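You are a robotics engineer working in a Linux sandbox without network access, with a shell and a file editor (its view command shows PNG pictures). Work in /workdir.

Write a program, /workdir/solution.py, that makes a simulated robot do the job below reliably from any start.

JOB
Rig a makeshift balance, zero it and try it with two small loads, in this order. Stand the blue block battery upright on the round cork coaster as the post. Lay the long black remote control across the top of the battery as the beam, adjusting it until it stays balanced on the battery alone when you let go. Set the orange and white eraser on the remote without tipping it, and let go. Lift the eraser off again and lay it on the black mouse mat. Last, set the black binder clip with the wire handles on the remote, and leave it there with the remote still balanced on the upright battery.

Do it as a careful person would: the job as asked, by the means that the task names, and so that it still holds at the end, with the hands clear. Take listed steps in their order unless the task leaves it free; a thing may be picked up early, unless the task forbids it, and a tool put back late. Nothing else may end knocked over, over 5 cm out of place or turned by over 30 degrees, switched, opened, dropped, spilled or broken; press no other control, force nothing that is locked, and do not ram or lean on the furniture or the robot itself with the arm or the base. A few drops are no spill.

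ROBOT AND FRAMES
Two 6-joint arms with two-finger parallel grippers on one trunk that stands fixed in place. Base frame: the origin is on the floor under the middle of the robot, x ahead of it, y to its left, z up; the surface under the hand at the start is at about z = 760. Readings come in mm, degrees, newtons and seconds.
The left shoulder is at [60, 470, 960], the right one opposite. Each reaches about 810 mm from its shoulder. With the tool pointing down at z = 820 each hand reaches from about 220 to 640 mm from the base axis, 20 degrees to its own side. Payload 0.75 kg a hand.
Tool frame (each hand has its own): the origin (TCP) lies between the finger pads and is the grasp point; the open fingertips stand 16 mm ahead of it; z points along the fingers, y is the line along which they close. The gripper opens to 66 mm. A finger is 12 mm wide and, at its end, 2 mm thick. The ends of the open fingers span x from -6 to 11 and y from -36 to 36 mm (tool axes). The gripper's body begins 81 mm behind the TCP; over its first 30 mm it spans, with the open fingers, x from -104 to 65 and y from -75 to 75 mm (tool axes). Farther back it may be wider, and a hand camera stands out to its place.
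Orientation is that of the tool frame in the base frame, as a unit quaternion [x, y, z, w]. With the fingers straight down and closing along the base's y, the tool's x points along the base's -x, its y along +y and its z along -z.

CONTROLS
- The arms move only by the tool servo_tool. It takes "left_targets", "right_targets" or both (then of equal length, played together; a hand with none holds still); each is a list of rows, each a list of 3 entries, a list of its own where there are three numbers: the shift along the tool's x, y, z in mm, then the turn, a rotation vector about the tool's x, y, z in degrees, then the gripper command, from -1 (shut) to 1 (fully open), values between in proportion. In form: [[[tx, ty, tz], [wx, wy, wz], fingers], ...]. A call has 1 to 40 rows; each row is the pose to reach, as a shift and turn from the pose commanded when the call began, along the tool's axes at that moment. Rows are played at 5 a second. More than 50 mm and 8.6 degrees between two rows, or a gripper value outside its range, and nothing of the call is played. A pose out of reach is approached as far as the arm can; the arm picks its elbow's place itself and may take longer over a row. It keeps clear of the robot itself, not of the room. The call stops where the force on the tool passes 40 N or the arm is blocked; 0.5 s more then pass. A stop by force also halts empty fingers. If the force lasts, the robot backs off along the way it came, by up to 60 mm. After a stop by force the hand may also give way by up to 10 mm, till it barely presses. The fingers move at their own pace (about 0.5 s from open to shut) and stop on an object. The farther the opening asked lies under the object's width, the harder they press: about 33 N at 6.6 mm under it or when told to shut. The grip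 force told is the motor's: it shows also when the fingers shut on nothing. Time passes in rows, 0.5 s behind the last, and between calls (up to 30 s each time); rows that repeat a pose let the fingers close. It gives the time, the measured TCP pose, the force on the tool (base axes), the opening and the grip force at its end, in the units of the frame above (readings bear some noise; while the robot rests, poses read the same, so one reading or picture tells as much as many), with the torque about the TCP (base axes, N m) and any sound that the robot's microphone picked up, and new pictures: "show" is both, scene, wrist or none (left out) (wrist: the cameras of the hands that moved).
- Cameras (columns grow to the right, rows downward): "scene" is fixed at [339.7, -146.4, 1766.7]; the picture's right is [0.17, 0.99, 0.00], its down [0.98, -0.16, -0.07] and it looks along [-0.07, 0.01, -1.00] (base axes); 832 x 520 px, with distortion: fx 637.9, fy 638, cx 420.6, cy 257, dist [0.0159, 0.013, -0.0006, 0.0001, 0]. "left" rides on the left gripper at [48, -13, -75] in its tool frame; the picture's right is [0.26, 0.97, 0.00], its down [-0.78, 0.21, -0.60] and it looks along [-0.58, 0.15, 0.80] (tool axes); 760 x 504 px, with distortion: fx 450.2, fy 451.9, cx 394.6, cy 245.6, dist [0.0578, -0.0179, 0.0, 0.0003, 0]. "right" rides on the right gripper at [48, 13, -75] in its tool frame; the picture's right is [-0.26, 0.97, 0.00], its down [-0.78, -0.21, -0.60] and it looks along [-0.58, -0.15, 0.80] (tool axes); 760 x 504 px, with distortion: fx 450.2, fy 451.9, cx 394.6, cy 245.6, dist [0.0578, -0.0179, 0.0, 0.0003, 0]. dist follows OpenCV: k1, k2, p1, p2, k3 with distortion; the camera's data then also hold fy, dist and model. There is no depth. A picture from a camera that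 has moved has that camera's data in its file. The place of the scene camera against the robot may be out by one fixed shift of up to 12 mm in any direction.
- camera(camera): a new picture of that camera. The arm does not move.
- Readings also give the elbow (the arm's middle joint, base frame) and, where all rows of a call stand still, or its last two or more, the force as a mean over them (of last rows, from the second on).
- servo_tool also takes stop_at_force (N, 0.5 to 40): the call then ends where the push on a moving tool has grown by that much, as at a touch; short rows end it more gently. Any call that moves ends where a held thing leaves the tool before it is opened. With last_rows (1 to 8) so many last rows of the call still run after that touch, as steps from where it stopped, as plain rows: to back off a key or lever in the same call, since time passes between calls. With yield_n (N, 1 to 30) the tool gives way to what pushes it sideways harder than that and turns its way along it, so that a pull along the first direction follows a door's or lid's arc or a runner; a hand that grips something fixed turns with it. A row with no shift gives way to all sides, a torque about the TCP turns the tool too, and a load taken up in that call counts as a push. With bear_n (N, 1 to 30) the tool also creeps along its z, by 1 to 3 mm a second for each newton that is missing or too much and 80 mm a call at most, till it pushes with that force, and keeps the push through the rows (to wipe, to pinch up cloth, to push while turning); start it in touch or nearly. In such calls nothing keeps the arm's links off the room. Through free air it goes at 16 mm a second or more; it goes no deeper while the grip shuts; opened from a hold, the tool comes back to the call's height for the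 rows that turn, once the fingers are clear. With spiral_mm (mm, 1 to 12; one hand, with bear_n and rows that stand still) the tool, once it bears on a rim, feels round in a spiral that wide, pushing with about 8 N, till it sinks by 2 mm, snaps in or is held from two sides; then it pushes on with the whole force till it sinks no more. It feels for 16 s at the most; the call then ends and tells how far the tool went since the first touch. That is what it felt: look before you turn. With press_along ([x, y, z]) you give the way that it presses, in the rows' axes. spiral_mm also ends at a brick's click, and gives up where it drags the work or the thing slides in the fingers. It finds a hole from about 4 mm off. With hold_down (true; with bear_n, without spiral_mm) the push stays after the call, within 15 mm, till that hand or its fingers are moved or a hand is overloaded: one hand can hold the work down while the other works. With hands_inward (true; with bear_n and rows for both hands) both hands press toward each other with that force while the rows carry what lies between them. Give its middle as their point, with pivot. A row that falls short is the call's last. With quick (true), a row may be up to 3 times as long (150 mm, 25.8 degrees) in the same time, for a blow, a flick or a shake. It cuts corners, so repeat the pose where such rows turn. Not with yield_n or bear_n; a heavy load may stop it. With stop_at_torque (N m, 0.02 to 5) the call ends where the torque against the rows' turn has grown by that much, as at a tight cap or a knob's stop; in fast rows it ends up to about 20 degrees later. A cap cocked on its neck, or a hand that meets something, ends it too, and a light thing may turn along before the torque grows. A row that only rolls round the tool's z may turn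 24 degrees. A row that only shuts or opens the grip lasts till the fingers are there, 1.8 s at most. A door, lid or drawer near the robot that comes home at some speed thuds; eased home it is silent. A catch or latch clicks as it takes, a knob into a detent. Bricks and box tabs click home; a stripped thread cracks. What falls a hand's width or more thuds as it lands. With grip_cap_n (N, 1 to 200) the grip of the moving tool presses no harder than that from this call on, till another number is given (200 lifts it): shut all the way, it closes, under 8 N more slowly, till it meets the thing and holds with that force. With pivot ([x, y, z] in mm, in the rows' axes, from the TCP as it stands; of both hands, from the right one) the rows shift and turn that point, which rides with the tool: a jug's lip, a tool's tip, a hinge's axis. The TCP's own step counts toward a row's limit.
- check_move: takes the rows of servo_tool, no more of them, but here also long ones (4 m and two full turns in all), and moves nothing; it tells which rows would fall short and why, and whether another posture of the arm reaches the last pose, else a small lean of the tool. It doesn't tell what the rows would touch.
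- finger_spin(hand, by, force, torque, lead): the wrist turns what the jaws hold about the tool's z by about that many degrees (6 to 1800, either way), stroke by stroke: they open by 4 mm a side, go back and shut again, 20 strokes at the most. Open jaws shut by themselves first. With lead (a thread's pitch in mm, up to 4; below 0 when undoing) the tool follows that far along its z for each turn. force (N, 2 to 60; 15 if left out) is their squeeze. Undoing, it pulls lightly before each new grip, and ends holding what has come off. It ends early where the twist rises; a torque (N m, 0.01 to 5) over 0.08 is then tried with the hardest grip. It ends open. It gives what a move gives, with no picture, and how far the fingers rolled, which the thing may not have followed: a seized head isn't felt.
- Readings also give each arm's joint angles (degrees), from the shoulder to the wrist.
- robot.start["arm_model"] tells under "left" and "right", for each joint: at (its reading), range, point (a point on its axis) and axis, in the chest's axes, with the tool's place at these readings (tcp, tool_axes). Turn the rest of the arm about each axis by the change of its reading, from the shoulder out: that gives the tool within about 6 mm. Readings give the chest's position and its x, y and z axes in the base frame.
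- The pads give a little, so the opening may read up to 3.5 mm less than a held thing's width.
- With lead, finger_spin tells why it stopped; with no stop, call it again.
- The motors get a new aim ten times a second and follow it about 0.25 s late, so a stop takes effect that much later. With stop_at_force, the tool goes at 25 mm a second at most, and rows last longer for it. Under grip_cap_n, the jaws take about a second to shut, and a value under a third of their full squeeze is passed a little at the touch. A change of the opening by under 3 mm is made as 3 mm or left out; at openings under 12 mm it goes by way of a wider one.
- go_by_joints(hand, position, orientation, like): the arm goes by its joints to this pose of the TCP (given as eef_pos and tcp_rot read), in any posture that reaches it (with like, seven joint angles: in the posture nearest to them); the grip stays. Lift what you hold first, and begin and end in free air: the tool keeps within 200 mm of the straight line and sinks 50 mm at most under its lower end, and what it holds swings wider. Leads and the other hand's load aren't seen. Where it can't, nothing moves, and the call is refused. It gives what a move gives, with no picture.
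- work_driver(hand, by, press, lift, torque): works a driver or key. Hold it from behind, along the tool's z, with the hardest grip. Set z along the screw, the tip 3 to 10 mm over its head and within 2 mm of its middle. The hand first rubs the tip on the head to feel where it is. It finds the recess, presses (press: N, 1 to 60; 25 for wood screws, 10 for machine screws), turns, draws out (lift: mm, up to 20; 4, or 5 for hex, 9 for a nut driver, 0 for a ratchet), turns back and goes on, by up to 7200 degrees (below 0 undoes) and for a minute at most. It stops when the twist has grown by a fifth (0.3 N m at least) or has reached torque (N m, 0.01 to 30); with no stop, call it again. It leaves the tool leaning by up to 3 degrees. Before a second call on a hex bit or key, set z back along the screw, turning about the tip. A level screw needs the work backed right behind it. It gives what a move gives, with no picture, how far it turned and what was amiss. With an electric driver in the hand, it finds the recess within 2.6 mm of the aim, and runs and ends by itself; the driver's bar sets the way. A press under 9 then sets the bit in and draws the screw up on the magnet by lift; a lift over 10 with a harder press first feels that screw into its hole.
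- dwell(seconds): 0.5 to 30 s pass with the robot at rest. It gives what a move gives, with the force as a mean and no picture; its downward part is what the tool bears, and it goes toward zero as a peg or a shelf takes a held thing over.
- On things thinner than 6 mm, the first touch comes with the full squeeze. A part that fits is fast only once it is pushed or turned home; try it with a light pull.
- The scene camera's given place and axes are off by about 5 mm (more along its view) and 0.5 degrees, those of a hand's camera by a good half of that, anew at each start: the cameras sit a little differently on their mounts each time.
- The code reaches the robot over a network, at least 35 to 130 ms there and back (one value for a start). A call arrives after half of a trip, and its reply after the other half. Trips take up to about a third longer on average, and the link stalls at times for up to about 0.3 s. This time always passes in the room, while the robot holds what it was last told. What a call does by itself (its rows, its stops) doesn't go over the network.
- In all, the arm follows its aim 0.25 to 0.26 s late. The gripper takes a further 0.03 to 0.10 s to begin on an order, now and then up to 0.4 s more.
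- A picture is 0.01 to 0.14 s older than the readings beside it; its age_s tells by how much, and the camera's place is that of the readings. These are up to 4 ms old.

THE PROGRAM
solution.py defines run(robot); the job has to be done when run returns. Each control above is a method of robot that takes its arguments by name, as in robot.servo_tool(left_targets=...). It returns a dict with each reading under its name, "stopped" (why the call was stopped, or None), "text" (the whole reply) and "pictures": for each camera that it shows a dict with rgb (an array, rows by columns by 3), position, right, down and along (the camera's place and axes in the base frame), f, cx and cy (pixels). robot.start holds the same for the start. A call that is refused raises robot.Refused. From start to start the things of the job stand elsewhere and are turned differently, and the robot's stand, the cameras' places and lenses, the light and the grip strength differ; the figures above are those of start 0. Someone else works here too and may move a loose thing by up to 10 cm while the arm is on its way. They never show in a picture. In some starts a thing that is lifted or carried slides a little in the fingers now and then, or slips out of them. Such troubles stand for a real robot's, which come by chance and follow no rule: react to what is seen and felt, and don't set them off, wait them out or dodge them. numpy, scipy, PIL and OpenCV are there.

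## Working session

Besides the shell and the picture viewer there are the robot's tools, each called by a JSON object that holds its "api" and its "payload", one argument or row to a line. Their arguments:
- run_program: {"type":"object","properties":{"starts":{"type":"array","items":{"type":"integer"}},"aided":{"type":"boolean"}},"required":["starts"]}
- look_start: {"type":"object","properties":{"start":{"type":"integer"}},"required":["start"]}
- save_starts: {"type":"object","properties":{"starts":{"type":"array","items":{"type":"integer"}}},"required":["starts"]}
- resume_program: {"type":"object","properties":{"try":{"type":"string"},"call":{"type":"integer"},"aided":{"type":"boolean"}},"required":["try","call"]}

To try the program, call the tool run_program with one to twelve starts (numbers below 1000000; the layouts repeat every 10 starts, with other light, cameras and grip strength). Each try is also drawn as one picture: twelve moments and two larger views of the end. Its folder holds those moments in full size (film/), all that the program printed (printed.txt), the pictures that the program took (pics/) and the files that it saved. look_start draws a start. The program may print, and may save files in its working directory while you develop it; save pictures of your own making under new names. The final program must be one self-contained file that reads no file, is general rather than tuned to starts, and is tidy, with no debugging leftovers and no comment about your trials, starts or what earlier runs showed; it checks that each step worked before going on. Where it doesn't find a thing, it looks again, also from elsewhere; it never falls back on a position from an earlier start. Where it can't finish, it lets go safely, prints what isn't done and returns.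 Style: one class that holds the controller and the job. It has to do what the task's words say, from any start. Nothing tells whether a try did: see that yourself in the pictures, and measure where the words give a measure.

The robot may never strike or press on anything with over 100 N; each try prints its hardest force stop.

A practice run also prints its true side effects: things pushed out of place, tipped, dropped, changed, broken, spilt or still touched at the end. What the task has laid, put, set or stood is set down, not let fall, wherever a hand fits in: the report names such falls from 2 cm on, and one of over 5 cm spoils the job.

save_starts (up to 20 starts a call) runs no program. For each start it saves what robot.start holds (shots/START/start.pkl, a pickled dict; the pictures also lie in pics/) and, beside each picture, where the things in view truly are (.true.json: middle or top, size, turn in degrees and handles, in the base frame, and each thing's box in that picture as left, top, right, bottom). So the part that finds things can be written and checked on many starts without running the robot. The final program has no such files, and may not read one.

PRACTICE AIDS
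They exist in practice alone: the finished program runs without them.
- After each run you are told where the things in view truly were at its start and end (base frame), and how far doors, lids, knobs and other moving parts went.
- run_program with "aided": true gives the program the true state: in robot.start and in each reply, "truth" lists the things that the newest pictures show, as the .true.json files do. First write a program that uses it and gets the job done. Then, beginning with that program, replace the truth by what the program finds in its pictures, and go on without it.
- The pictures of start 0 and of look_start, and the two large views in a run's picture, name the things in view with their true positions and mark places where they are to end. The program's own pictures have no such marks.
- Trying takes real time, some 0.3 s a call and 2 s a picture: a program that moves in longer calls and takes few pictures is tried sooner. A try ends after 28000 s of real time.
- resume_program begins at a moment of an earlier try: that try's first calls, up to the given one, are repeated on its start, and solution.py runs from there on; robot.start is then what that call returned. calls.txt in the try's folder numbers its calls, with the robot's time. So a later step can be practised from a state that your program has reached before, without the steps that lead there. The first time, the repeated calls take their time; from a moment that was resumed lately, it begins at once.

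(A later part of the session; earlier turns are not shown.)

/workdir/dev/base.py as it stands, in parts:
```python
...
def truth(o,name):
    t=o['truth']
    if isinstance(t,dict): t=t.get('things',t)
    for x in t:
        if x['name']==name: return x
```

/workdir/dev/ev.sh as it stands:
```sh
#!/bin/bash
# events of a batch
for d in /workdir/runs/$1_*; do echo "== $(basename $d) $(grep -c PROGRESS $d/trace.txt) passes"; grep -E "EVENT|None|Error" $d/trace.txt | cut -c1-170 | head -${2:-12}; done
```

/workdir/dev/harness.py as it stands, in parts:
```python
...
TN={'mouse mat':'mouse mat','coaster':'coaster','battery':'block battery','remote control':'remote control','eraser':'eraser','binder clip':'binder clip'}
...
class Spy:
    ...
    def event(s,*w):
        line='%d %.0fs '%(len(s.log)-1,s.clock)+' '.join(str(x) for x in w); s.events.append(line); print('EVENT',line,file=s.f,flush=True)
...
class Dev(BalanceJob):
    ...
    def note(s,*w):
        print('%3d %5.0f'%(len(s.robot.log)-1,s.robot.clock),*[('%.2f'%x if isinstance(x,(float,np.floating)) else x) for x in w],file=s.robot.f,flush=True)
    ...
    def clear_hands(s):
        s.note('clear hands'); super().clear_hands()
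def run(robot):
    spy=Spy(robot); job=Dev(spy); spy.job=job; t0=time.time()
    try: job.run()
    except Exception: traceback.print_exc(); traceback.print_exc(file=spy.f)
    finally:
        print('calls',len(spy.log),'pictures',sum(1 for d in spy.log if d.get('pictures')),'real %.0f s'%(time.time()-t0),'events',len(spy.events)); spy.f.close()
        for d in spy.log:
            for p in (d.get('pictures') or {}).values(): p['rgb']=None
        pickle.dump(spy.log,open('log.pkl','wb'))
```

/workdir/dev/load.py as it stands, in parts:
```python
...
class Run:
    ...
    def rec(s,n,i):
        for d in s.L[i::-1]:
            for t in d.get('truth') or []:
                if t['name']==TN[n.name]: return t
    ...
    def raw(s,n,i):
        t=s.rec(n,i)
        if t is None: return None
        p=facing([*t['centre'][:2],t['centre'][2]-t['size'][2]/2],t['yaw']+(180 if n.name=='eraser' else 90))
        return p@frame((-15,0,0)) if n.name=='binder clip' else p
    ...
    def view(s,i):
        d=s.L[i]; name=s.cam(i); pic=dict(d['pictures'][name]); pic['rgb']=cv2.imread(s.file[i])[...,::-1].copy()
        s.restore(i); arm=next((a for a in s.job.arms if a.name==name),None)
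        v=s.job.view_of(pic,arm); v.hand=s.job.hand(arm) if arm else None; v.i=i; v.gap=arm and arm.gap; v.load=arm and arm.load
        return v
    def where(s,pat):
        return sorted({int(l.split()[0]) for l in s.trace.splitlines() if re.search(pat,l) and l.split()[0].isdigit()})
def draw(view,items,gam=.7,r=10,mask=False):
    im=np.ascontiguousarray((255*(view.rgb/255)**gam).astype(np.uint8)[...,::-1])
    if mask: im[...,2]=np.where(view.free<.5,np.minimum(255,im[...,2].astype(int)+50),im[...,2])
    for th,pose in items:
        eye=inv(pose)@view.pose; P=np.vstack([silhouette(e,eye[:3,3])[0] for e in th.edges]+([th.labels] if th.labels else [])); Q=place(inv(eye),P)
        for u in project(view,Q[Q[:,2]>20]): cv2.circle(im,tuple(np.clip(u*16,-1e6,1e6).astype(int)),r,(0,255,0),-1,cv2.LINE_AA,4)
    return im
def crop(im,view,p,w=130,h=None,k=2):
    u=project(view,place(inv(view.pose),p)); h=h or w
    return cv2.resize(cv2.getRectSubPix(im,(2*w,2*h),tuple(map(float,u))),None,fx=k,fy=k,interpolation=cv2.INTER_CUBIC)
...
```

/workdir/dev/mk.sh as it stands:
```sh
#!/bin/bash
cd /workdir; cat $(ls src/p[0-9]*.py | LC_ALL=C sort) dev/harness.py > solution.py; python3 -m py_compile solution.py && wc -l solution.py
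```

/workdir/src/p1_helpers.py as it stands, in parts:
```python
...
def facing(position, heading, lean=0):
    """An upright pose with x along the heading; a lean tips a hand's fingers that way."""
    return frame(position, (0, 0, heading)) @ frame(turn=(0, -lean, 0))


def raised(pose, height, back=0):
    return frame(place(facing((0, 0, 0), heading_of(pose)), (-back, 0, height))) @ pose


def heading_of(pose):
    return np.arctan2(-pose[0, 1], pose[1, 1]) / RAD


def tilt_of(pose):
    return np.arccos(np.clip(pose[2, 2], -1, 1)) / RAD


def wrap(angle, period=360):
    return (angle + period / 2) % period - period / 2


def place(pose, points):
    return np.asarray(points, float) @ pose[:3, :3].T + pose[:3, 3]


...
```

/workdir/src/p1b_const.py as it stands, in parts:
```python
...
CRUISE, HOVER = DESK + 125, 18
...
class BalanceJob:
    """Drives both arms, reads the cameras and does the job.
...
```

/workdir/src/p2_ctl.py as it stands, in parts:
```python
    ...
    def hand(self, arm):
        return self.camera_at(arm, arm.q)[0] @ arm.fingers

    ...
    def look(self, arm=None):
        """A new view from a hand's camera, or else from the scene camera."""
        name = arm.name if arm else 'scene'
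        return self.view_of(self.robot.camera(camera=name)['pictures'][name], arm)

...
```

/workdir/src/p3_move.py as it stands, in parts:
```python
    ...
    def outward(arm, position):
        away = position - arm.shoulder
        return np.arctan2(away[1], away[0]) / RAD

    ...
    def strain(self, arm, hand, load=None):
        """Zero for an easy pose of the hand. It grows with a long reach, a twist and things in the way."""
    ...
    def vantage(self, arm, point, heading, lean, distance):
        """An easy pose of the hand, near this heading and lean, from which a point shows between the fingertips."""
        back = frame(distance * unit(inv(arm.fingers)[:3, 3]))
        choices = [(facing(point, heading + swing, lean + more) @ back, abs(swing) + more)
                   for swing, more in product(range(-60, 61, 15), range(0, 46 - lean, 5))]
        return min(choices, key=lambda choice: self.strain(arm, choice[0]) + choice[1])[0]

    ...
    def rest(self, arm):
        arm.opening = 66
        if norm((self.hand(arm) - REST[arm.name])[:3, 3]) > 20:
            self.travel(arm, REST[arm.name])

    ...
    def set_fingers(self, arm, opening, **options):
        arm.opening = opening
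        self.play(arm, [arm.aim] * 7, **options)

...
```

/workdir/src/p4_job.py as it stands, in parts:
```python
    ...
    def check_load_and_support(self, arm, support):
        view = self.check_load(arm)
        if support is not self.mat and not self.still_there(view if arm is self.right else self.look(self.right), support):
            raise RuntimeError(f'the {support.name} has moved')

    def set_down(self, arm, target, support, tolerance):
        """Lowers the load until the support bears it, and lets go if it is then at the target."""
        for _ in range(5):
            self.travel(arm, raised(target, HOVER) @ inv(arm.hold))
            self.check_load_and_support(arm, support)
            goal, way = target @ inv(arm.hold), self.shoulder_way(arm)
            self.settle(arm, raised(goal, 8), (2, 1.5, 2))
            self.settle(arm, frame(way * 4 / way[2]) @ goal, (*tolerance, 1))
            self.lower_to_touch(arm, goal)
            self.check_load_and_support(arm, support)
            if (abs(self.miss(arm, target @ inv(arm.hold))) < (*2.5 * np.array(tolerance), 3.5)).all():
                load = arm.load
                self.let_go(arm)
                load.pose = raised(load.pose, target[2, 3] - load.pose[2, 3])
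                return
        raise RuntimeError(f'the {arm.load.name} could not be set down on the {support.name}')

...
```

```bash
cd /workdir && dev/ev.sh 016; cp -r src dev/src_v2; grep -hE "measure left battery" runs/016*/trace.txt | cut -c1-150; grep -h "^ *[0-9]* *[0-9]* touch" runs/016*/trace.txt | cut -c11-150; grep -h plan runs/016_start11{2,7}/trace.txt
```

```text
== 016_start111 7 passes
== 016_start112 7 passes
EVENT 111 234s refit remote control [ 1.5  0.3  1.0 -0.2 -0.7  0.2]
== 016_start113 7 passes
== 016_start114 7 passes
EVENT 164 346s MOVED remote control [ 1.0  1.0  0.0] tilt 0>4 yaw -142.0>-142.0 at [432.0, -8.0, 826.0]
EVENT 164 346s SLID eraser [ 0.0  0.0 -1.0] tilt 0>4 yaw -90.0>-143.0 at [436.0, -5.0, 840.0]
EVENT 167 350s MOVED remote control [-1.0 -1.0  0.0] tilt 4>0 yaw -142.0>-142.0 at [431.0, -9.0, 826.0]
== 016_start117 7 passes
== 016_start118 7 passes
 86   182   measure left battery 0.77 at [429.4  -6.6 768.7] 37 tilt 0.1 | true-est [ 0.4 -0.7  0.3] yaw -0 tilt 0
 97   202   measure left battery 0.95 at [487.2 -52.9 768.6] 40 tilt 0.1 | true-est [ 1.0 -1.1  0.3] yaw -0 tilt 0
 87   187   measure left battery 0.90 at [434.8 -56.0 768.7] 36 tilt 0.1 | true-est [ 0.6 -0.7  0.3] yaw -0 tilt 0
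 87   191   measure left battery 0.79 at [430.5  -9.6 768.7] 38 tilt 0.1 | true-est [ 0.1 -0.7  0.3] yaw 0 tilt 0
 91   200   measure left battery 0.81 at [482.9  -9.5 769.2] 41 tilt 0.1 | true-est [ 0.0 -0.9 -0.2] yaw 0 tilt 0
 90   195   measure left battery 0.82 at [478.5  -3.0 769.0] 41 tilt 0.1 | true-est [ 0.6 -1.8 -0.0] yaw -0 tilt 0
touch 11 steps [ 1.5  1.0  4.2] > [ 0.4 -0.0  1.5]
touch 11 steps [ 1.2 -0.3  4.1] > [ 0.9 -0.3  0.7]
touch 14 steps [ 0.9  0.4  3.1] > [-0.5 -0.5 -0.6]
touch 13 steps [ 1.1 -0.7  3.9] > [ 0.5 -0.1 -1.3]
touch 8 steps [ 1.1 -0.4  4.4] > [ 0.5 -0.9  2.4]
touch 14 steps [ 0.4 -0.4  5.0] > [ 0.0  0.5 -0.1]
touch 13 steps [ 0.6 -0.1  3.7] > [ 0.8 -0.7  0.5]
touch 11 steps [ 0.3  0.4  3.9] > [-0.6  0.3 -0.5]
touch 14 steps [ 2.0  0.1  3.5] > [-0.1  0.4 -3.5]
touch 11 steps [ 0.6  0.7  4.8] > [ 0.4  0.1  0.1]
touch 9 steps [ 1.5 -0.1  4.3] > [ 1.0 -1.6  0.7]
touch 13 steps [ 0.7  0.2  4.9] > [ 1.9 -0.2  0.5]
touch 12 steps [ 1.1  0.2  3.3] > [ 0.5 -0.0 -0.2]
touch 12 steps [ 0.8 -0.2  4.1] > [-1.3  0.2 -1.1]
touch 11 steps [ 0.5  0.2  4.9] > [ 0.4  0.3  2.9]
touch 12 steps [ 0.2 -0.6  3.8] > [ 0.2 -1.0  0.9]
touch 8 steps [ 1.2  0.3  4.5] > [ 0.5  0.2  1.2]
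touch 13 steps [ 0.6 -0.3  3.3] > [ 2.0  0.4  0.7]
touch 14 steps [ 1.9  0.3  4.1] > [ 2.9  0.8  1.6]
touch 9 steps [ 1.3  0.5  5.0] > [-0.2  0.1  0.7]
touch 11 steps [ 1.2 -0.0  3.5] > [ 0.6 -0.0  0.2]
touch 11 steps [ 1.0 -0.5  4.0] > [ 0.9 -0.4  0.5]
touch 11 steps [ 0.3  0.2  3.9] > [ 0.5  0.2 -0.9]
touch 14 steps [ 0.5  0.4  4.7] > [ 0.4  0.4 -1.3]
touch 14 steps [ 0.4 -0.6  4.5] > [-0.3 -0.6 -0.5]
touch 12 steps [ 1.1  0.0  4.6] > [ 0.3  0.8  0.2]
touch 12 steps [ 1.0 -0.4  3.2] > [ 0.6  0.2  0.9]
touch 15 steps [ 1.2  0.6  4.0] > [ 2.1  0.2  1.6]
touch 12 steps [ 1.1 -0.2  3.6] > [-0.1 -0.1 -0.4]
touch 15 steps [ 1.1 -0.1  3.6] > [ 0.6 -0.3 -0.1]
 53   124 plan battery lean 15 heading 0>39 strain 0 0
 94   192 plan remote control lean 36 heading -86>-51 strain 0 0
100   211 plan remote control lean 36 heading -85>-50 strain 0 0
144   298 plan eraser lean 15 heading 91>39 strain 0 0
182   366 plan eraser lean 15 heading 39>34 strain 0 0
224   435 plan binder clip lean 18 heading 91>40 strain 0 0
 50   120 plan battery lean 21 heading 0>41 strain 0 0
 88   191 plan remote control lean 24 heading -82>-50 strain 0 1
 94   208 plan remote control lean 24 heading -85>-49 strain 0 0
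135   293 plan eraser lean 21 heading 90>41 strain 0 0
173   363 plan eraser lean 24 heading 41>39 strain 0 55
215   435 plan binder clip lean 24 heading 90>41 strain 45 0
```

View /workdir/runs/016_start112/film.png

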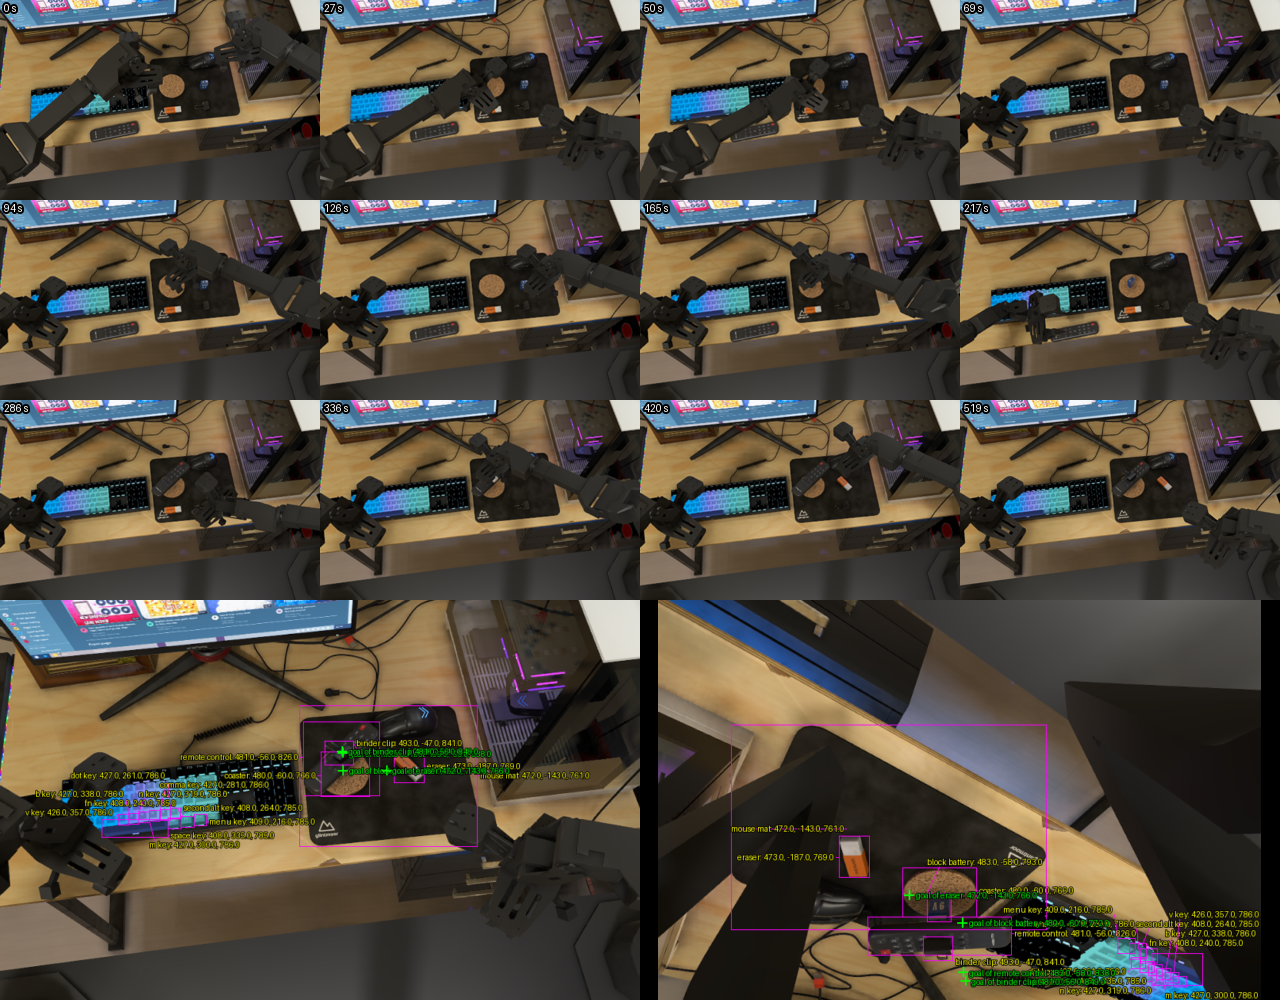

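```bash
cd /workdir && sed -n '/plan remote/,/PROGRESS 5/p' runs/016_start114/trace.txt | cut -c1-160 | tail -42; cat > dev/t_off.py <<'E'
from load import *
# true offsets of the loads from the remote and of the remote from the battery, in the remote's frame
for run in sys.argv[1:]:
    R=Run(run); j=R.job; o=run
    for st,th,sup in (('PROGRESS 3',j.remote,j.battery),('PROGRESS 4',j.eraser,j.remote),('PROGRESS 6',j.clip,j.remote)):
        w=R.where(st)
        if not w: continue
        i=w[0]; d=R.raw(th,i)[:3,3]-R.raw(sup,i)[:3,3]; h=wrap(heading_of(R.raw(j.remote,i)),180)
        d=d@facing((0,0,0),h+90)[:3,:3]
        o+='  %s side %.1f along %.1f'%(th.name[:6],d[0],d[1])
    tl=[R.rec(j.remote,i)['tilt'] for i in R.after if i>R.where('PROGRESS 3')[0]]
    print(o,'max tilt',max(tl))
E
cd dev; python3 t_off.py 016_start11{1,2,3,4,7,8} 015_start10{0,5,6} 014_start{5,7,9}
```

```text
107   244   load remote control gap 45.60 loose 0.85 at [431.5  -6.9 831.1] -52 tilt 0.6 | true-est [-0.9  0.2 -0.6] yaw -0 tilt 0
107   244      tight 0.80
108   244   measure right battery 0.81 at [431.1 -10.8 768.6] 32 tilt 0.1 | true-est [ 0.3  0.6  0.4] yaw 5 tilt 0
124   266 touch 8 steps [ 1.2  0.3  4.5] > [ 0.5  0.2  1.2]
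125   266   load remote control gap 45.60 loose 0.79 at [431.0  -9.9 818.5] -52 tilt 0.3 | true-est [-1.2 -0.3 -1.0] yaw 0 tilt 0
125   266      tight 0.72
126   266   measure right battery 0.98 at [431.2 -11.0 768.6] 33 tilt 0.1 | true-est [ 0.3  0.8  0.4] yaw 5 tilt 0
133   288   measure right remote control 0.66 at [432.4  -8.6 816.8] -52 tilt 0.3 | true-est [-1.0 -2.2  0.7] yaw 0 tilt 0
133   288 PROGRESS 3
135   294   measure right eraser 0.97 at [329.5  -0.1 763.3] 90 tilt 0.0 | true-est [ 0.4  0.4 -0.3] yaw -0 tilt 0
135   294 plan eraser lean 15 heading 90>38 strain 0 0
138   302   measure right eraser 0.85 at [329.9  -0.8 763.3] 90 tilt 0.1 | true-est [ 1.0  0.8 -0.4] yaw -0 tilt 0
142   309   measure right eraser 0.82 at [330.2  -0.6 763.5] 90 tilt 0.2 | true-est [ 0.8  1.1 -0.5] yaw -0 tilt 0
145   315   load eraser gap 21.70 loose 0.92 at [327.9  -3.2 774.6] 90 tilt 0.7 | true-est [ 1.4  0.8 -0.6] yaw -0 tilt 1
145   315      tight 0.91
148   328   load eraser gap 21.70 loose 0.85 at [430.7  -7.6 853.1] 38 tilt 0.2 | true-est [ 1.3  0.9 -2.1] yaw 0 tilt 0
148   328      tight 0.84
148   328   measure right remote control 0.75 at [430.3 -10.0 817.5] -52 tilt 0.3 | true-est [-0.2  1.1  0.0] yaw 0 tilt 0
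EVENT 164 346s MOVED remote control [ 1.0  1.0  0.0] tilt 0>4 yaw -142.0>-142.0 at [432.0, -8.0, 826.0]
EVENT 164 346s SLID eraser [ 0.0  0.0 -1.0] tilt 0>4 yaw -90.0>-143.0 at [436.0, -5.0, 840.0]
165   347 touch 13 steps [ 0.6 -0.3  3.3] > [ 2.0  0.4  0.7]
166   347   load eraser gap 21.70 loose 0.86 at [433.8  -7.1 834.9] 38 tilt 0.2 | true-est [ 1.4  1.4 -0.9] yaw -1 tilt 3
166   347      tight 0.86
166   347   measure right remote control 0.47 at [430.6 -10.1 817.9] -51 tilt 0.2 | true-est [-1.8  0.9 -0.4] yaw -1 tilt 3
EVENT 167 350s MOVED remote control [-1.0 -1.0  0.0] tilt 4>0 yaw -142.0>-142.0 at [431.0, -9.0, 826.0]
171   359   measure right remote control 0.61 at [432.7  -7.4 817.4] -52 tilt 0.2 | true-est [-0.2 -3.2  0.1] yaw 0 tilt 0
173   364   measure right eraser 1.00 at [434.3  -6.9 834.2] 37 tilt 0.1 | true-est [-0.5  1.3 -0.2] yaw -1 tilt 0
173   364 PROGRESS 4
175   368   measure right eraser 1.00 at [433.5  -7.3 834.0] 37 tilt 0.1 | true-est [ 0.4  1.2  0.0] yaw -1 tilt 0
175   368 plan eraser lean 12 heading 37>43 strain 5 328
178   374   measure right eraser 0.89 at [433.2  -7.6 834.0] 38 tilt 0.1 | true-est [ 0.8  1.2 -0.0] yaw -1 tilt 0
185   386   measure right eraser 0.84 at [432.8  -7.7 834.0] 37 tilt 0.2 | true-est [ 1.1  1.1  0.0] yaw -1 tilt 0
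188   392   load eraser gap 21.40 loose 0.86 at [433.3  -8.2 848.4] 38 tilt 0.3 | true-est [ 1.3  0.3 -0.4] yaw 0 tilt 0
188   392      tight 0.86
191   402   load eraser gap 21.40 loose 0.96 at [ 419.3 -137.1  782.0] 43 tilt 0.3 | true-est [ 0.9  0.6 -2.0] yaw -0 tilt 0
191   402      tight 0.96
209   422 touch 14 steps [ 1.9  0.3  4.1] > [ 2.9  0.8  1.6]
210   422   load eraser gap 21.40 loose 0.97 at [ 420.7 -135.0  764.6] 43 tilt 0.1 | true-est [ 1.3 -0.0 -1.6] yaw -0 tilt 0
210   422      tight 0.97
215   434   measure right remote control 0.66 at [431.7  -9.0 817.0] -52 tilt 0.2 | true-est [-0.9 -1.4  0.5] yaw 0 tilt 0
217   440   measure right eraser 1.00 at [ 421.7 -134.0  762.8] 43 tilt 0.0 | true-est [-0.1 -0.1  0.2] yaw -0 tilt 0
217   440 PROGRESS 5
016_start111  remote side -1.0 along 2.0  eraser side 1.6 along -1.2  binder side -0.6 along -0.8 max tilt 3
016_start112  remote side -0.3 along 2.8  eraser side 3.6 along -0.3  binder side -0.0 along -0.6 max tilt 0
016_start113  remote side 0.0 along 0.0  eraser side 2.2 along -0.3  binder side -1.6 along 1.4 max tilt 0
016_start114  remote side -0.2 along 1.4  eraser side 4.2 along 0.5  binder side -2.8 along -0.7 max tilt 3
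016_start117  remote side -0.8 along 2.1  eraser side 2.8 along 0.1  binder side -1.5 along -1.4 max tilt 0
016_start118  remote side -0.1 along 1.4  eraser side 4.2 along 0.3  binder side -1.4 along -1.2 max tilt 1
015_start100  remote side 0.1 along 3.6  eraser side 2.8 along 0.4  binder side -4.4 along 1.0 max tilt 1
015_start105  remote side -0.0 along 1.4  eraser side 1.4 along 0.0  binder side -1.6 along -0.5 max tilt 1
015_start106  remote side -0.1 along 1.4  eraser side 0.6 along 0.8  binder side 3.6 along -0.9 max tilt 2
014_start5  remote side 0.8 along -2.1  eraser side 3.5 along 0.8  binder side -1.5 along -0.2 max tilt 2
014_start7  remote side 0.7 along -0.7  eraser side 1.5 along -1.4  binder side -0.1 along 0.1 max tilt 1
014_start9  remote side 0.8 along -0.7  eraser side 1.4 along 0.1  binder side -3.0 along 0.1 max tilt 2
```

```bash
cd /workdir && python3 - <<'E'
def sub(p,old,new):
    s=open(p).read(); assert old in s,old; open(p,'w').write(s.replace(old,new))
sub('src/p4_job.py',"""        for _ in range(5):
            self.travel(arm, raised(target, HOVER) @ inv(arm.hold))
            self.check_load_and_support(arm, support)
""","""        seat = inv(support.pose) @ target
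        for _ in range(5):
            self.travel(arm, raised(target, HOVER) @ inv(arm.hold))
            self.check_load_and_support(arm, support)
            if arm is self.right:
                target = support.pose @ seat
""")
sub('src/p4_job.py',"(*2.5 * np.array(tolerance), 3.5)","(*2.5 * np.array(tolerance), 5)")
E
cat >> dev/harness.py <<'E'
# ---- fault injection: DROP = {layout key: (thing, part of the carry, extra lean)}
DROP={}
_travel=BalanceJob.travel
def travel(s,arm,goal):
    plan=getattr(s,'drop',None)
    if plan and arm.load and arm.load.name==plan[0] and norm((goal-s.hand(arm))[:2,3])>25:
        s.drop=None; start=s.hand(arm); k=plan[1]; h=max(start[2,3],goal[2,3])
        p=start[:3,3]*(1-k)+goal[:3,3]*k; p[2]=h+plan[3]
        _travel(s,arm,facing(p,heading_of(start)+k*wrap(heading_of(goal)-heading_of(start))+plan[4],tilt_of(start)+plan[2]))
        s.robot.event('INJECT',plan); s.set_fingers(arm,66); s.set_fingers(arm,0); raise RuntimeError('injected drop')
    _travel(s,arm,goal)
Dev.travel=travel
_init=BalanceJob.__init__
def init(s,robot):
    _init(s,robot); key=round(robot.start['right_eef_pos'][0]/5)
    print('key',key); s.drop=DROP.get(key)
Dev.__init__=init
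E
cd dev; python3 - <<'E'
import pickle
for s in range(20):
    try:
        st=pickle.load(open(f'/workdir/shots/{s}/start.pkl','rb')); print(s,st['right_eef_pos'],st['left_eef_pos'])
    except Exception as e: pass
import glob
for d in sorted(glob.glob('/workdir/runs/01[56]*')):
    st=pickle.load(open(d+'/log.pkl','rb'))[0]; print(d[-3:],st['right_eef_pos'],st['left_eef_pos'])
E
```

```text
0 [262.8, -237.4, 1002.0] [349.2, 56.0, 1000.8]
1 [313.8, -164.3, 1087.4] [281.4, 70.2, 1067.4]
2 [330.9, -256.0, 1083.9] [350.6, 52.3, 1024.9]
3 [277.2, -220.6, 1009.1] [352.5, 27.9, 960.4]
4 [292.5, -198.9, 1086.0] [281.6, 71.1, 1068.6]
5 [308.5, -173.6, 1034.6] [397.6, 126.9, 961.1]
6 [295.5, -194.3, 1007.8] [336.5, 111.5, 1046.7]
7 [312.2, -166.2, 1056.4] [330.9, 125.5, 1014.0]
8 [323.2, -143.1, 1005.0] [283.0, 65.3, 1087.4]
9 [348.6, -231.4, 1082.5] [284.9, 56.9, 1049.1]
10 [351.0, -225.9, 989.8] [349.0, 57.1, 1025.8]
11 [314.2, -162.5, 1050.0] [347.0, 69.2, 998.9]
12 [297.8, -192.7, 1092.5] [281.9, 71.3, 1088.5]
13 [347.3, -231.6, 1086.6] [352.0, 34.1, 982.3]
14 [378.1, -176.5, 991.2] [346.7, 72.6, 1006.1]
15 [305.4, -180.5, 1041.3] [335.9, 110.5, 1047.9]
16 [301.7, -185.1, 1028.8] [334.9, 115.8, 989.7]
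17 [291.9, -200.1, 998.5] [341.7, 93.6, 1033.6]
18 [321.0, -148.6, 1042.0] [273.3, 98.6, 1074.2]
19 [336.8, -246.4, 1045.9] [352.2, 39.2, 994.8]
100 [341.4, -239.7, 1004.0] [352.2, 26.8, 960.2]
101 [318.9, -153.1, 1070.8] [341.7, 93.8, 1021.9]
102 [349.2, -230.0, 1022.4] [348.9, 61.9, 986.1]
103 [260.5, -240.1, 991.8] [351.5, 37.5, 992.7]
104 [310.0, -170.2, 1068.6] [276.1, 89.6, 1066.9]
105 [306.0, -178.1, 1055.4] [387.5, 154.9, 961.6]
106 [376.1, -181.1, 1006.7] [284.0, 59.8, 1054.2]
107 [299.8, -189.5, 1052.5] [346.5, 72.1, 987.7]
108 [293.6, -198.4, 1032.3] [277.1, 86.9, 1078.0]
109 [347.7, -232.4, 987.0] [284.8, 58.8, 1061.7]
111 [375.9, -181.1, 1006.8] [337.4, 107.8, 1048.5]
112 [418.1, -245.0, 985.8] [347.0, 72.3, 1035.3]
113 [382.6, -247.0, 1013.3] [346.2, 73.6, 1016.1]
114 [296.3, -193.0, 1061.1] [344.0, 85.4, 1011.5]
117 [300.0, -189.1, 1021.3] [277.8, 84.1, 1079.5]
118 [297.7, -191.9, 1024.2] [283.8, 62.1, 1074.3]
```

```bash
cd /workdir && python3 - <<'E'
p='dev/harness.py'; s=open(p).read()
s=s.replace("key=round(robot.start['right_eef_pos'][0]/5)","key=round(robot.start['right_eef_pos'][0],1)")
s=s.replace("DROP={}","DROP={375.9:('battery',.25,35,10,0),418.1:('battery',.6,0,0,0),382.6:('remote control',.55,0,0,0),296.3:('remote control',.85,0,0,0)}; ONLY_VIEWS=True")
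s=s.replace("s.set_fingers(arm,0); raise","s.set_fingers(arm,0); views(s,arm); raise")
s+='''
class Quit(Exception): pass
def views(s,arm):
    if not ONLY_VIEWS: return
    th=arm.load; s.clear_hands(); s.look(); s.note('truth',s.robot.truth[TN[th.name]])
    p=place(s.off,s.robot.truth[TN[th.name]]['centre'])
    for a in (s.right,s.left):
        for swing,d in ((0,120+.4*th.size[0]),(45,120),(-45,120),(0,50)):
            g=s.vantage(a,p,s.outward(a,p)+swing,5,d)
            if s.strain(a,g)<400: s.travel(a,g); s.look(a); s.note('fallen view',a.name,swing,d)
        s.rest(a)
    raise Quit
'''
s=s.replace("    except Exception: traceback.print_exc()","    except Quit: pass\n    except Exception: traceback.print_exc()")
open(p,'w').write(s)
E
dev/mk.sh
```

```text
1136 solution.py
```

{"api": "run_program", "payload": {
  "starts": [111,112,113,114],
  "aided": true
}}

```text
start 111: the program ran to its end; ended at 244 s after 100 calls; force stops 0; side effects: block battery tipped; block battery was dropped, not set down; picture: runs/017_start111/film.png
truly, at the start (base frame, mm): block battery middle [410.0, -130.0, 787.0], turned -90.0 degrees; coaster middle [430.0, -10.0, 766.0], turned -90.0 degrees; remote control middle [274.0, 205.0, 769.0], turned 5.0 degrees; eraser middle [330.0, 0.0, 769.0], turned -90.0 degrees; mouse mat middle [421.0, -93.0, 761.0], turned -91.0 degrees; binder clip middle [330.0, -110.0, 771.0], turned 0.0 degrees; computer glass door middle [549.0, -281.0, 996.0], turned to 0.0 degrees (shut 0.0, open 48.0); back thumb button middle [489.0, -157.0, 784.0], slid to -0.0 (shut 0.0, open 1.0); forward thumb button middle [488.0, -141.0, 784.0], slid to -0.0 (shut 0.0, open 1.0); left mouse button middle [502.0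, -119.0, 789.0], slid to -0.0 (shut 0.0, open 1.0); number pad dot key middle [360.0, 116.0, 785.0], slid to -0.0 (shut 0.0, open 4.0); number pad enter key middle [370.0, 97.0, 786.0], slid to -0.0 (shut 0.0, open 4.0); number pad three key middle [379.0, 116.0, 786.0], slid to -0.0 (shut 0.0, open 4.0); number pad zero key middle [360.0, 145.0, 785.0], slid to -0.0 (shut 0.0, open 4.0); number pad two key middle [379.0, 135.0, 786.0], slid to -0.0 (shut 0.0, open 4.0); number pad six key middle [398.0, 116.0, 787.0], slid to -0.0 (shut 0.0, open 4.0)
truly, at the end (base frame, mm): block battery middle [399.0, -104.0, 772.0], turned -81.0 degrees; coaster middle [430.0, -10.0, 766.0], turned -90.0 degrees; remote control middle [274.0, 205.0, 769.0], turned 5.0 degrees; eraser middle [330.0, 0.0, 769.0], turned -90.0 degrees; mouse mat middle [421.0, -93.0, 761.0], turned -91.0 degrees; binder clip middle [330.0, -110.0, 771.0], turned 0.0 degrees; second alt key middle [358.0, 314.0, 785.0], slid to -0.0 (shut 0.0, open 4.0); fn key middle [358.0, 290.0, 785.0], slid to -0.0 (shut 0.0, open 4.0); menu key middle [359.0, 266.0, 785.0], slid to -0.0 (shut 0.0, open 4.0); dot key middle [377.0, 312.0, 786.0], slid to -0.0 (shut 0.0, open 4.0); slash key middle [377.0, 292.0, 786.0], slid to -0.0 (shut 0.0, open 4.0); comma key middle [377.0, 331.0, 786.0], slid to -0.0 (shut 0.0, open 4.0); second ctrl key middle [359.0, 242.0, 785.0], slid to -0.0 (shut 0.0, open 4.0); m key middle [377.0, 350.0, 786.0], slid to -0.0 (shut 0.0, open 4.0); second shift key middle [378.0, 257.0, 786.0], slid to -0.0 (shut 0.0, open 4.0); space key middle [358.0, 385.0, 785.0], slid to -0.0 (shut 0.0, open 4.0)
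truly, parts that move: computer glass door turns from 0 (shut) to 48 (open) degrees: 0 at the start, 0 to 0 on the way, 0 at the end; back thumb button slides from 0 (shut) to 1 (open) mm: -0 at the start, -0 to -0 on the way, -0 at the end; forward thumb button slides from 0 (shut) to 1 (open) mm: -0 at the start, -0 to -0 on the way, -0 at the end; left mouse button slides from 0 (shut) to 1 (open) mm: -0 at the start, -0 to -0 on the way, -0 at the end; number pad dot key slides from 0 (shut) to 4 (open) mm: -0 at the start, -0 to -0 on the way, -0 at the end; number pad enter key slides from 0 (shut) to 4 (open) mm: -0 at the start, -0 to -0 on the way, -0 at the end; number pad three key slides from 0 (shut) to 4 (open) mm: -0 at the start, -0 to -0 on the way, -0 at the end; number pad zero key slides from 0 (shut) to 4 (open) mm: -0 at the start, -0 to -0 on the way, -0 at the end
key 375.9
calls 101 pictures 30 real 194 s events 2

start 112: the program ran to its end; ended at 262 s after 109 calls; force stops 0; side effects: block battery tipped; picture: runs/017_start112/film.png
truly, at the start (base frame, mm): block battery middle [460.0, -180.0, 787.0], turned -90.0 degrees; coaster middle [480.0, -60.0, 766.0], turned -90.0 degrees; remote control middle [323.0, 170.0, 769.0], turned -175.0 degrees; eraser middle [380.0, -50.0, 769.0], turned -90.0 degrees; mouse mat middle [471.0, -143.0, 761.0], turned -91.0 degrees; binder clip middle [380.0, -160.0, 771.0], turned 0.0 degrees; computer glass door middle [599.0, -331.0, 996.0], turned to 0.0 degrees (shut 0.0, open 48.0); back thumb button middle [539.0, -207.0, 784.0], slid to -0.0 (shut 0.0, open 1.0); forward thumb button middle [538.0, -191.0, 784.0], slid to -0.0 (shut 0.0, open 1.0); left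 mouse button middle [552.0, -169.0, 789.0], slid to -0.0 (shut 0.0, open 1.0); scroll wheel middle [567.0, -168.0, 786.0], turned to -0.0 degrees (shut 0.0, open 360.0); number pad dot key middle [410.0, 66.0, 785.0], slid to -0.0 (shut 0.0, open 4.0); computer mouse middle [570.0, -200.0, 783.0], turned 0.0 degrees; number pad zero key middle [410.0, 95.0, 785.0], slid to -0.0 (shut 0.0, open 4.0); number pad enter key middle [420.0, 47.0, 786.0], slid to -0.0 (shut 0.0, open 4.0); number pad three key middle [429.0, 66.0, 786.0], slid to -0.0 (shut 0.0, open 4.0)
truly, at the end (base frame, mm): block battery middle [445.0, -134.0, 772.0], turned -39.0 degrees; coaster middle [480.0, -60.0, 766.0], turned -90.0 degrees; remote control middle [323.0, 170.0, 769.0], turned -175.0 degrees; eraser middle [380.0, -50.0, 769.0], turned -90.0 degrees; mouse mat middle [471.0, -143.0, 761.0], turned -91.0 degrees; binder clip middle [380.0, -160.0, 771.0], turned 0.0 degrees; space key middle [408.0, 335.0, 785.0], slid to -0.0 (shut 0.0, open 4.0); second alt key middle [408.0, 264.0, 785.0], slid to -0.0 (shut 0.0, open 4.0); fn key middle [408.0, 240.0, 785.0], slid to -0.0 (shut 0.0, open 4.0); m key middle [427.0, 300.0, 786.0], slid to -0.0 (shut 0.0, open 4.0); n key middle [427.0, 319.0, 786.0], slid to -0.0 (shut 0.0, open 4.0); comma key middle [427.0, 281.0, 786.0], slid to -0.0 (shut 0.0, open 4.0); b key middle [427.0, 338.0, 786.0], slid to -0.0 (shut 0.0, open 4.0); dot key middle [427.0, 261.0, 786.0], slid to -0.0 (shut 0.0, open 4.0); v key middle [426.0, 357.0, 786.0], slid to -0.0 (shut 0.0, open 4.0); menu key middle [409.0, 216.0, 785.0], slid to -0.0 (shut 0.0, open 4.0)
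truly, parts that move: computer glass door turns from 0 (shut) to 48 (open) degrees: 0 at the start, 0 to 0 on the way, 0 at the end; back thumb button slides from 0 (shut) to 1 (open) mm: -0 at the start, -0 to -0 on the way, -0 at the end; forward thumb button slides from 0 (shut) to 1 (open) mm: -0 at the start, -0 to -0 on the way, -0 at the end; left mouse button slides from 0 (shut) to 1 (open) mm: -0 at the start, -0 to -0 on the way, -0 at the end; scroll wheel turns from 0 (shut) to 360 (open) degrees: -0 at the start, -0 to -0 on the way, -0 at the end; number pad dot key slides from 0 (shut) to 4 (open) mm: -0 at the start, -0 to -0 on the way, -0 at the end; number pad zero key slides from 0 (shut) to 4 (open) mm: -0 at the start, -0 to -0 on the way, -0 at the end; number pad enter key slides from 0 (shut) to 4 (open) mm: -0 at the start, -0 to -0 on the way, -0 at the end
key 418.1
calls 110 pictures 30 real 205 s events 2

start 113: the program ran to its end; ended at 334 s after 148 calls; force stops 0; side effects: none; picture: runs/017_start113/film.png
truly, at the start (base frame, mm): block battery middle [410.0, -180.0, 787.0], turned -90.0 degrees; coaster middle [430.0, -60.0, 766.0], turned -90.0 degrees; remote control middle [283.0, 124.0, 769.0], turned 13.0 degrees; eraser middle [330.0, -50.0, 769.0], turned -90.0 degrees; mouse mat middle [422.0, -143.0, 761.0], turned -91.0 degrees; binder clip middle [330.0, -160.0, 771.0], turned 0.0 degrees; computer glass door middle [549.0, -331.0, 996.0], turned to 0.0 degrees (shut 0.0, open 48.0); number pad dot key middle [360.0, 66.0, 785.0], slid to -0.0 (shut 0.0, open 4.0); number pad zero key middle [360.0, 95.0, 785.0], slid to -0.0 (shut 0.0, open 4.0); number pad two key middle [379.0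, 85.0, 786.0], slid to -0.0 (shut 0.0, open 4.0); number pad three key middle [379.0, 66.0, 786.0], slid to -0.0 (shut 0.0, open 4.0); number pad enter key middle [370.0, 47.0, 786.0], slid to -0.0 (shut 0.0, open 4.0); number pad one key middle [379.0, 104.0, 786.0], slid to -0.0 (shut 0.0, open 4.0); number pad five key middle [398.0, 86.0, 787.0], slid to -0.0 (shut 0.0, open 4.0); number pad six key middle [398.0, 67.0, 787.0], slid to -0.0 (shut 0.0, open 4.0); number pad four key middle [398.0, 105.0, 787.0], slid to -0.0 (shut 0.0, open 4.0)
truly, at the end (base frame, mm): block battery middle [430.0, -58.0, 793.0], turned -55.0 degrees; coaster middle [430.0, -59.0, 766.0], turned -90.0 degrees; remote control middle [343.0, 4.0, 779.0], turned 37.0 degrees; eraser middle [325.0, -54.0, 769.0], turned -84.0 degrees; mouse mat middle [422.0, -142.0, 761.0], turned -91.0 degrees; binder clip middle [330.0, -160.0, 771.0], turned 0.0 degrees; space key middle [357.0, 335.0, 785.0], slid to -0.0 (shut 0.0, open 4.0); second alt key middle [358.0, 264.0, 785.0], slid to -0.0 (shut 0.0, open 4.0); m key middle [377.0, 300.0, 786.0], slid to -0.0 (shut 0.0, open 4.0); n key middle [377.0, 319.0, 786.0], slid to -0.0 (shut 0.0, open 4.0); comma key middle [377.0, 281.0, 786.0], slid to -0.0 (shut 0.0, open 4.0); b key middle [376.0, 338.0, 786.0], slid to -0.0 (shut 0.0, open 4.0); fn key middle [358.0, 240.0, 785.0], slid to -0.0 (shut 0.0, open 4.0); dot key middle [377.0, 262.0, 786.0], slid to -0.0 (shut 0.0, open 4.0); v key middle [376.0, 357.0, 786.0], slid to -0.0 (shut 0.0, open 4.0); j key middle [396.0, 309.0, 787.0], slid to -0.0 (shut 0.0, open 4.0)
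truly, parts that move: computer glass door turns from 0 (shut) to 48 (open) degrees: 0 at the start, 0 to 0 on the way, 0 at the end; number pad dot key slides from 0 (shut) to 4 (open) mm: -0 at the start, -0 to -0 on the way, -0 at the end; number pad zero key slides from 0 (shut) to 4 (open) mm: -0 at the start, -0 to -0 on the way, -0 at the end; number pad two key slides from 0 (shut) to 4 (open) mm: -0 at the start, -0 to -0 on the way, -0 at the end; number pad three key slides from 0 (shut) to 4 (open) mm: -0 at the start, -0 to -0 on the way, -0 at the end; number pad enter key slides from 0 (shut) to 4 (open) mm: -0 at the start, -0 to -0 on the way, -0 at the end; number pad one key slides from 0 (shut) to 4 (open) mm: -0 at the start, -0 to -0 on the way, -0 at the end; number pad five key slides from 0 (shut) to 4 (open) mm: -0 at the start, -0 to -0 on the way, -0 at the end
key 382.6
calls 149 pictures 38 real 274 s events 4

start 114: the program ran to its end; ended at 332 s after 137 calls; force stops 0; side effects: none; picture: runs/017_start114/film.png
truly, at the start (base frame, mm): block battery middle [410.0, -130.0, 787.0], turned -90.0 degrees; coaster middle [430.0, -10.0, 766.0], turned -90.0 degrees; remote control middle [279.0, 190.0, 769.0], turned -172.0 degrees; eraser middle [330.0, 0.0, 769.0], turned -90.0 degrees; mouse mat middle [421.0, -93.0, 761.0], turned -91.0 degrees; binder clip middle [330.0, -110.0, 771.0], turned 0.0 degrees; number pad enter key middle [370.0, 97.0, 786.0], slid to -0.0 (shut 0.0, open 4.0); number pad dot key middle [360.0, 116.0, 785.0], slid to -0.0 (shut 0.0, open 4.0); number pad three key middle [379.0, 116.0, 786.0], slid to -0.0 (shut 0.0, open 4.0); number pad six key middle [398.0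, 116.0, 787.0], slid to -0.0 (shut 0.0, open 4.0); number pad plus key middle [408.0, 97.0, 788.0], slid to -0.0 (shut 0.0, open 4.0); number pad two key middle [379.0, 135.0, 786.0], slid to -0.0 (shut 0.0, open 4.0); number pad zero key middle [360.0, 145.0, 785.0], slid to -0.0 (shut 0.0, open 4.0); number pad five key middle [398.0, 135.0, 787.0], slid to -0.0 (shut 0.0, open 4.0); number pad nine key middle [417.0, 117.0, 788.0], slid to -0.0 (shut 0.0, open 4.0); number pad one key middle [379.0, 154.0, 786.0], slid to -0.0 (shut 0.0, open 4.0)
truly, at the end (base frame, mm): block battery middle [432.0, -9.0, 793.0], turned -53.0 degrees; coaster middle [430.0, -10.0, 766.0], turned -90.0 degrees; remote control middle [362.0, 25.0, 783.0], turned -155.0 degrees; eraser middle [327.0, -1.0, 769.0], turned -87.0 degrees; mouse mat middle [421.0, -93.0, 761.0], turned -91.0 degrees; binder clip middle [330.0, -110.0, 771.0], turned 0.0 degrees; second alt key middle [358.0, 314.0, 785.0], slid to -0.0 (shut 0.0, open 4.0); fn key middle [358.0, 290.0, 785.0], slid to -0.0 (shut 0.0, open 4.0); menu key middle [359.0, 266.0, 785.0], slid to -0.0 (shut 0.0, open 4.0); dot key middle [377.0, 312.0, 786.0], slid to -0.0 (shut 0.0, open 4.0); slash key middle [377.0, 292.0, 786.0], slid to -0.0 (shut 0.0, open 4.0); comma key middle [377.0, 331.0, 786.0], slid to -0.0 (shut 0.0, open 4.0); second ctrl key middle [359.0, 242.0, 785.0], slid to -0.0 (shut 0.0, open 4.0); m key middle [377.0, 350.0, 786.0], slid to -0.0 (shut 0.0, open 4.0); second shift key middle [378.0, 257.0, 786.0], slid to -0.0 (shut 0.0, open 4.0); space key middle [357.0, 385.0, 785.0], slid to -0.0 (shut 0.0, open 4.0)
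truly, parts that move: number pad enter key slides from 0 (shut) to 4 (open) mm: -0 at the start, -0 to -0 on the way, -0 at the end; number pad dot key slides from 0 (shut) to 4 (open) mm: -0 at the start, -0 to -0 on the way, -0 at the end; number pad three key slides from 0 (shut) to 4 (open) mm: -0 at the start, -0 to -0 on the way, -0 at the end; number pad six key slides from 0 (shut) to 4 (open) mm: -0 at the start, -0 to -0 on the way, -0 at the end; number pad plus key slides from 0 (shut) to 4 (open) mm: -0 at the start, -0 to -0 on the way, -0 at the end; number pad two key slides from 0 (shut) to 4 (open) mm: -0 at the start, -0 to -0 on the way, -0 at the end; number pad zero key slides from 0 (shut) to 4 (open) mm: -0 at the start, -0 to -0 on the way, -0 at the end; number pad five key slides from 0 (shut) to 4 (open) mm: -0 at the start, -0 to -0 on the way, -0 at the end
key 296.3
calls 138 pictures 38 real 275 s events 4
```

```bash
cd /workdir/dev && grep -h truth ../runs/017*/trace.txt | cut -c1-200; cat > t_f.py <<'E'
from load import *
rows=[]
for s in (111,112,113,114):
    R=Run('017_start%d'%s); th=R.th('battery' if s<113 else 'remote control'); ims=[]
    W=R.where('fallen view'); c=place(R.off,R.rec(th,W[-1])['centre'])
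    for i in (W[:4] if s<113 else [W[0],W[1],W[4],W[5]]):
        v=R.view(i); w=70 if s<113 else 175
        ims.append(cv2.resize(crop(draw(v,[]),v,c,w=w,h=int(w*.8),k=1),(380,304),interpolation=cv2.INTER_CUBIC))
    rows.append(np.hstack(ims))
cv2.imwrite('/tmp/a.png',np.vstack(rows))
E
python3 t_f.py
```

```text
 69   163 truth {'name': 'block battery', 'centre': [399.0, -104.0, 772.0], 'size': [26.0, 18.0, 48.0], 'yaw': -81.0, 'tilt': 90, 'foot_top_z': [763.0, 780.0], 'n': 69}
 77   175 truth {'name': 'block battery', 'centre': [445.0, -134.0, 772.0], 'size': [26.0, 18.0, 48.0], 'yaw': -39.0, 'tilt': 90, 'foot_top_z': [763.0, 780.0], 'n': 77}
125   270 truth {'name': 'remote control', 'centre': [343.0, 4.0, 779.0], 'size': [46.0, 175.0, 17.0], 'yaw': 37.0, 'tilt': 19, 'foot_top_z': [761.0, 797.0], 'n': 125}
115   268 truth {'name': 'remote control', 'centre': [362.0, 25.0, 783.0], 'size': [46.0, 175.0, 17.0], 'yaw': -155.0, 'tilt': 42, 'foot_top_z': [762.0, 805.0], 'n': 115}
```

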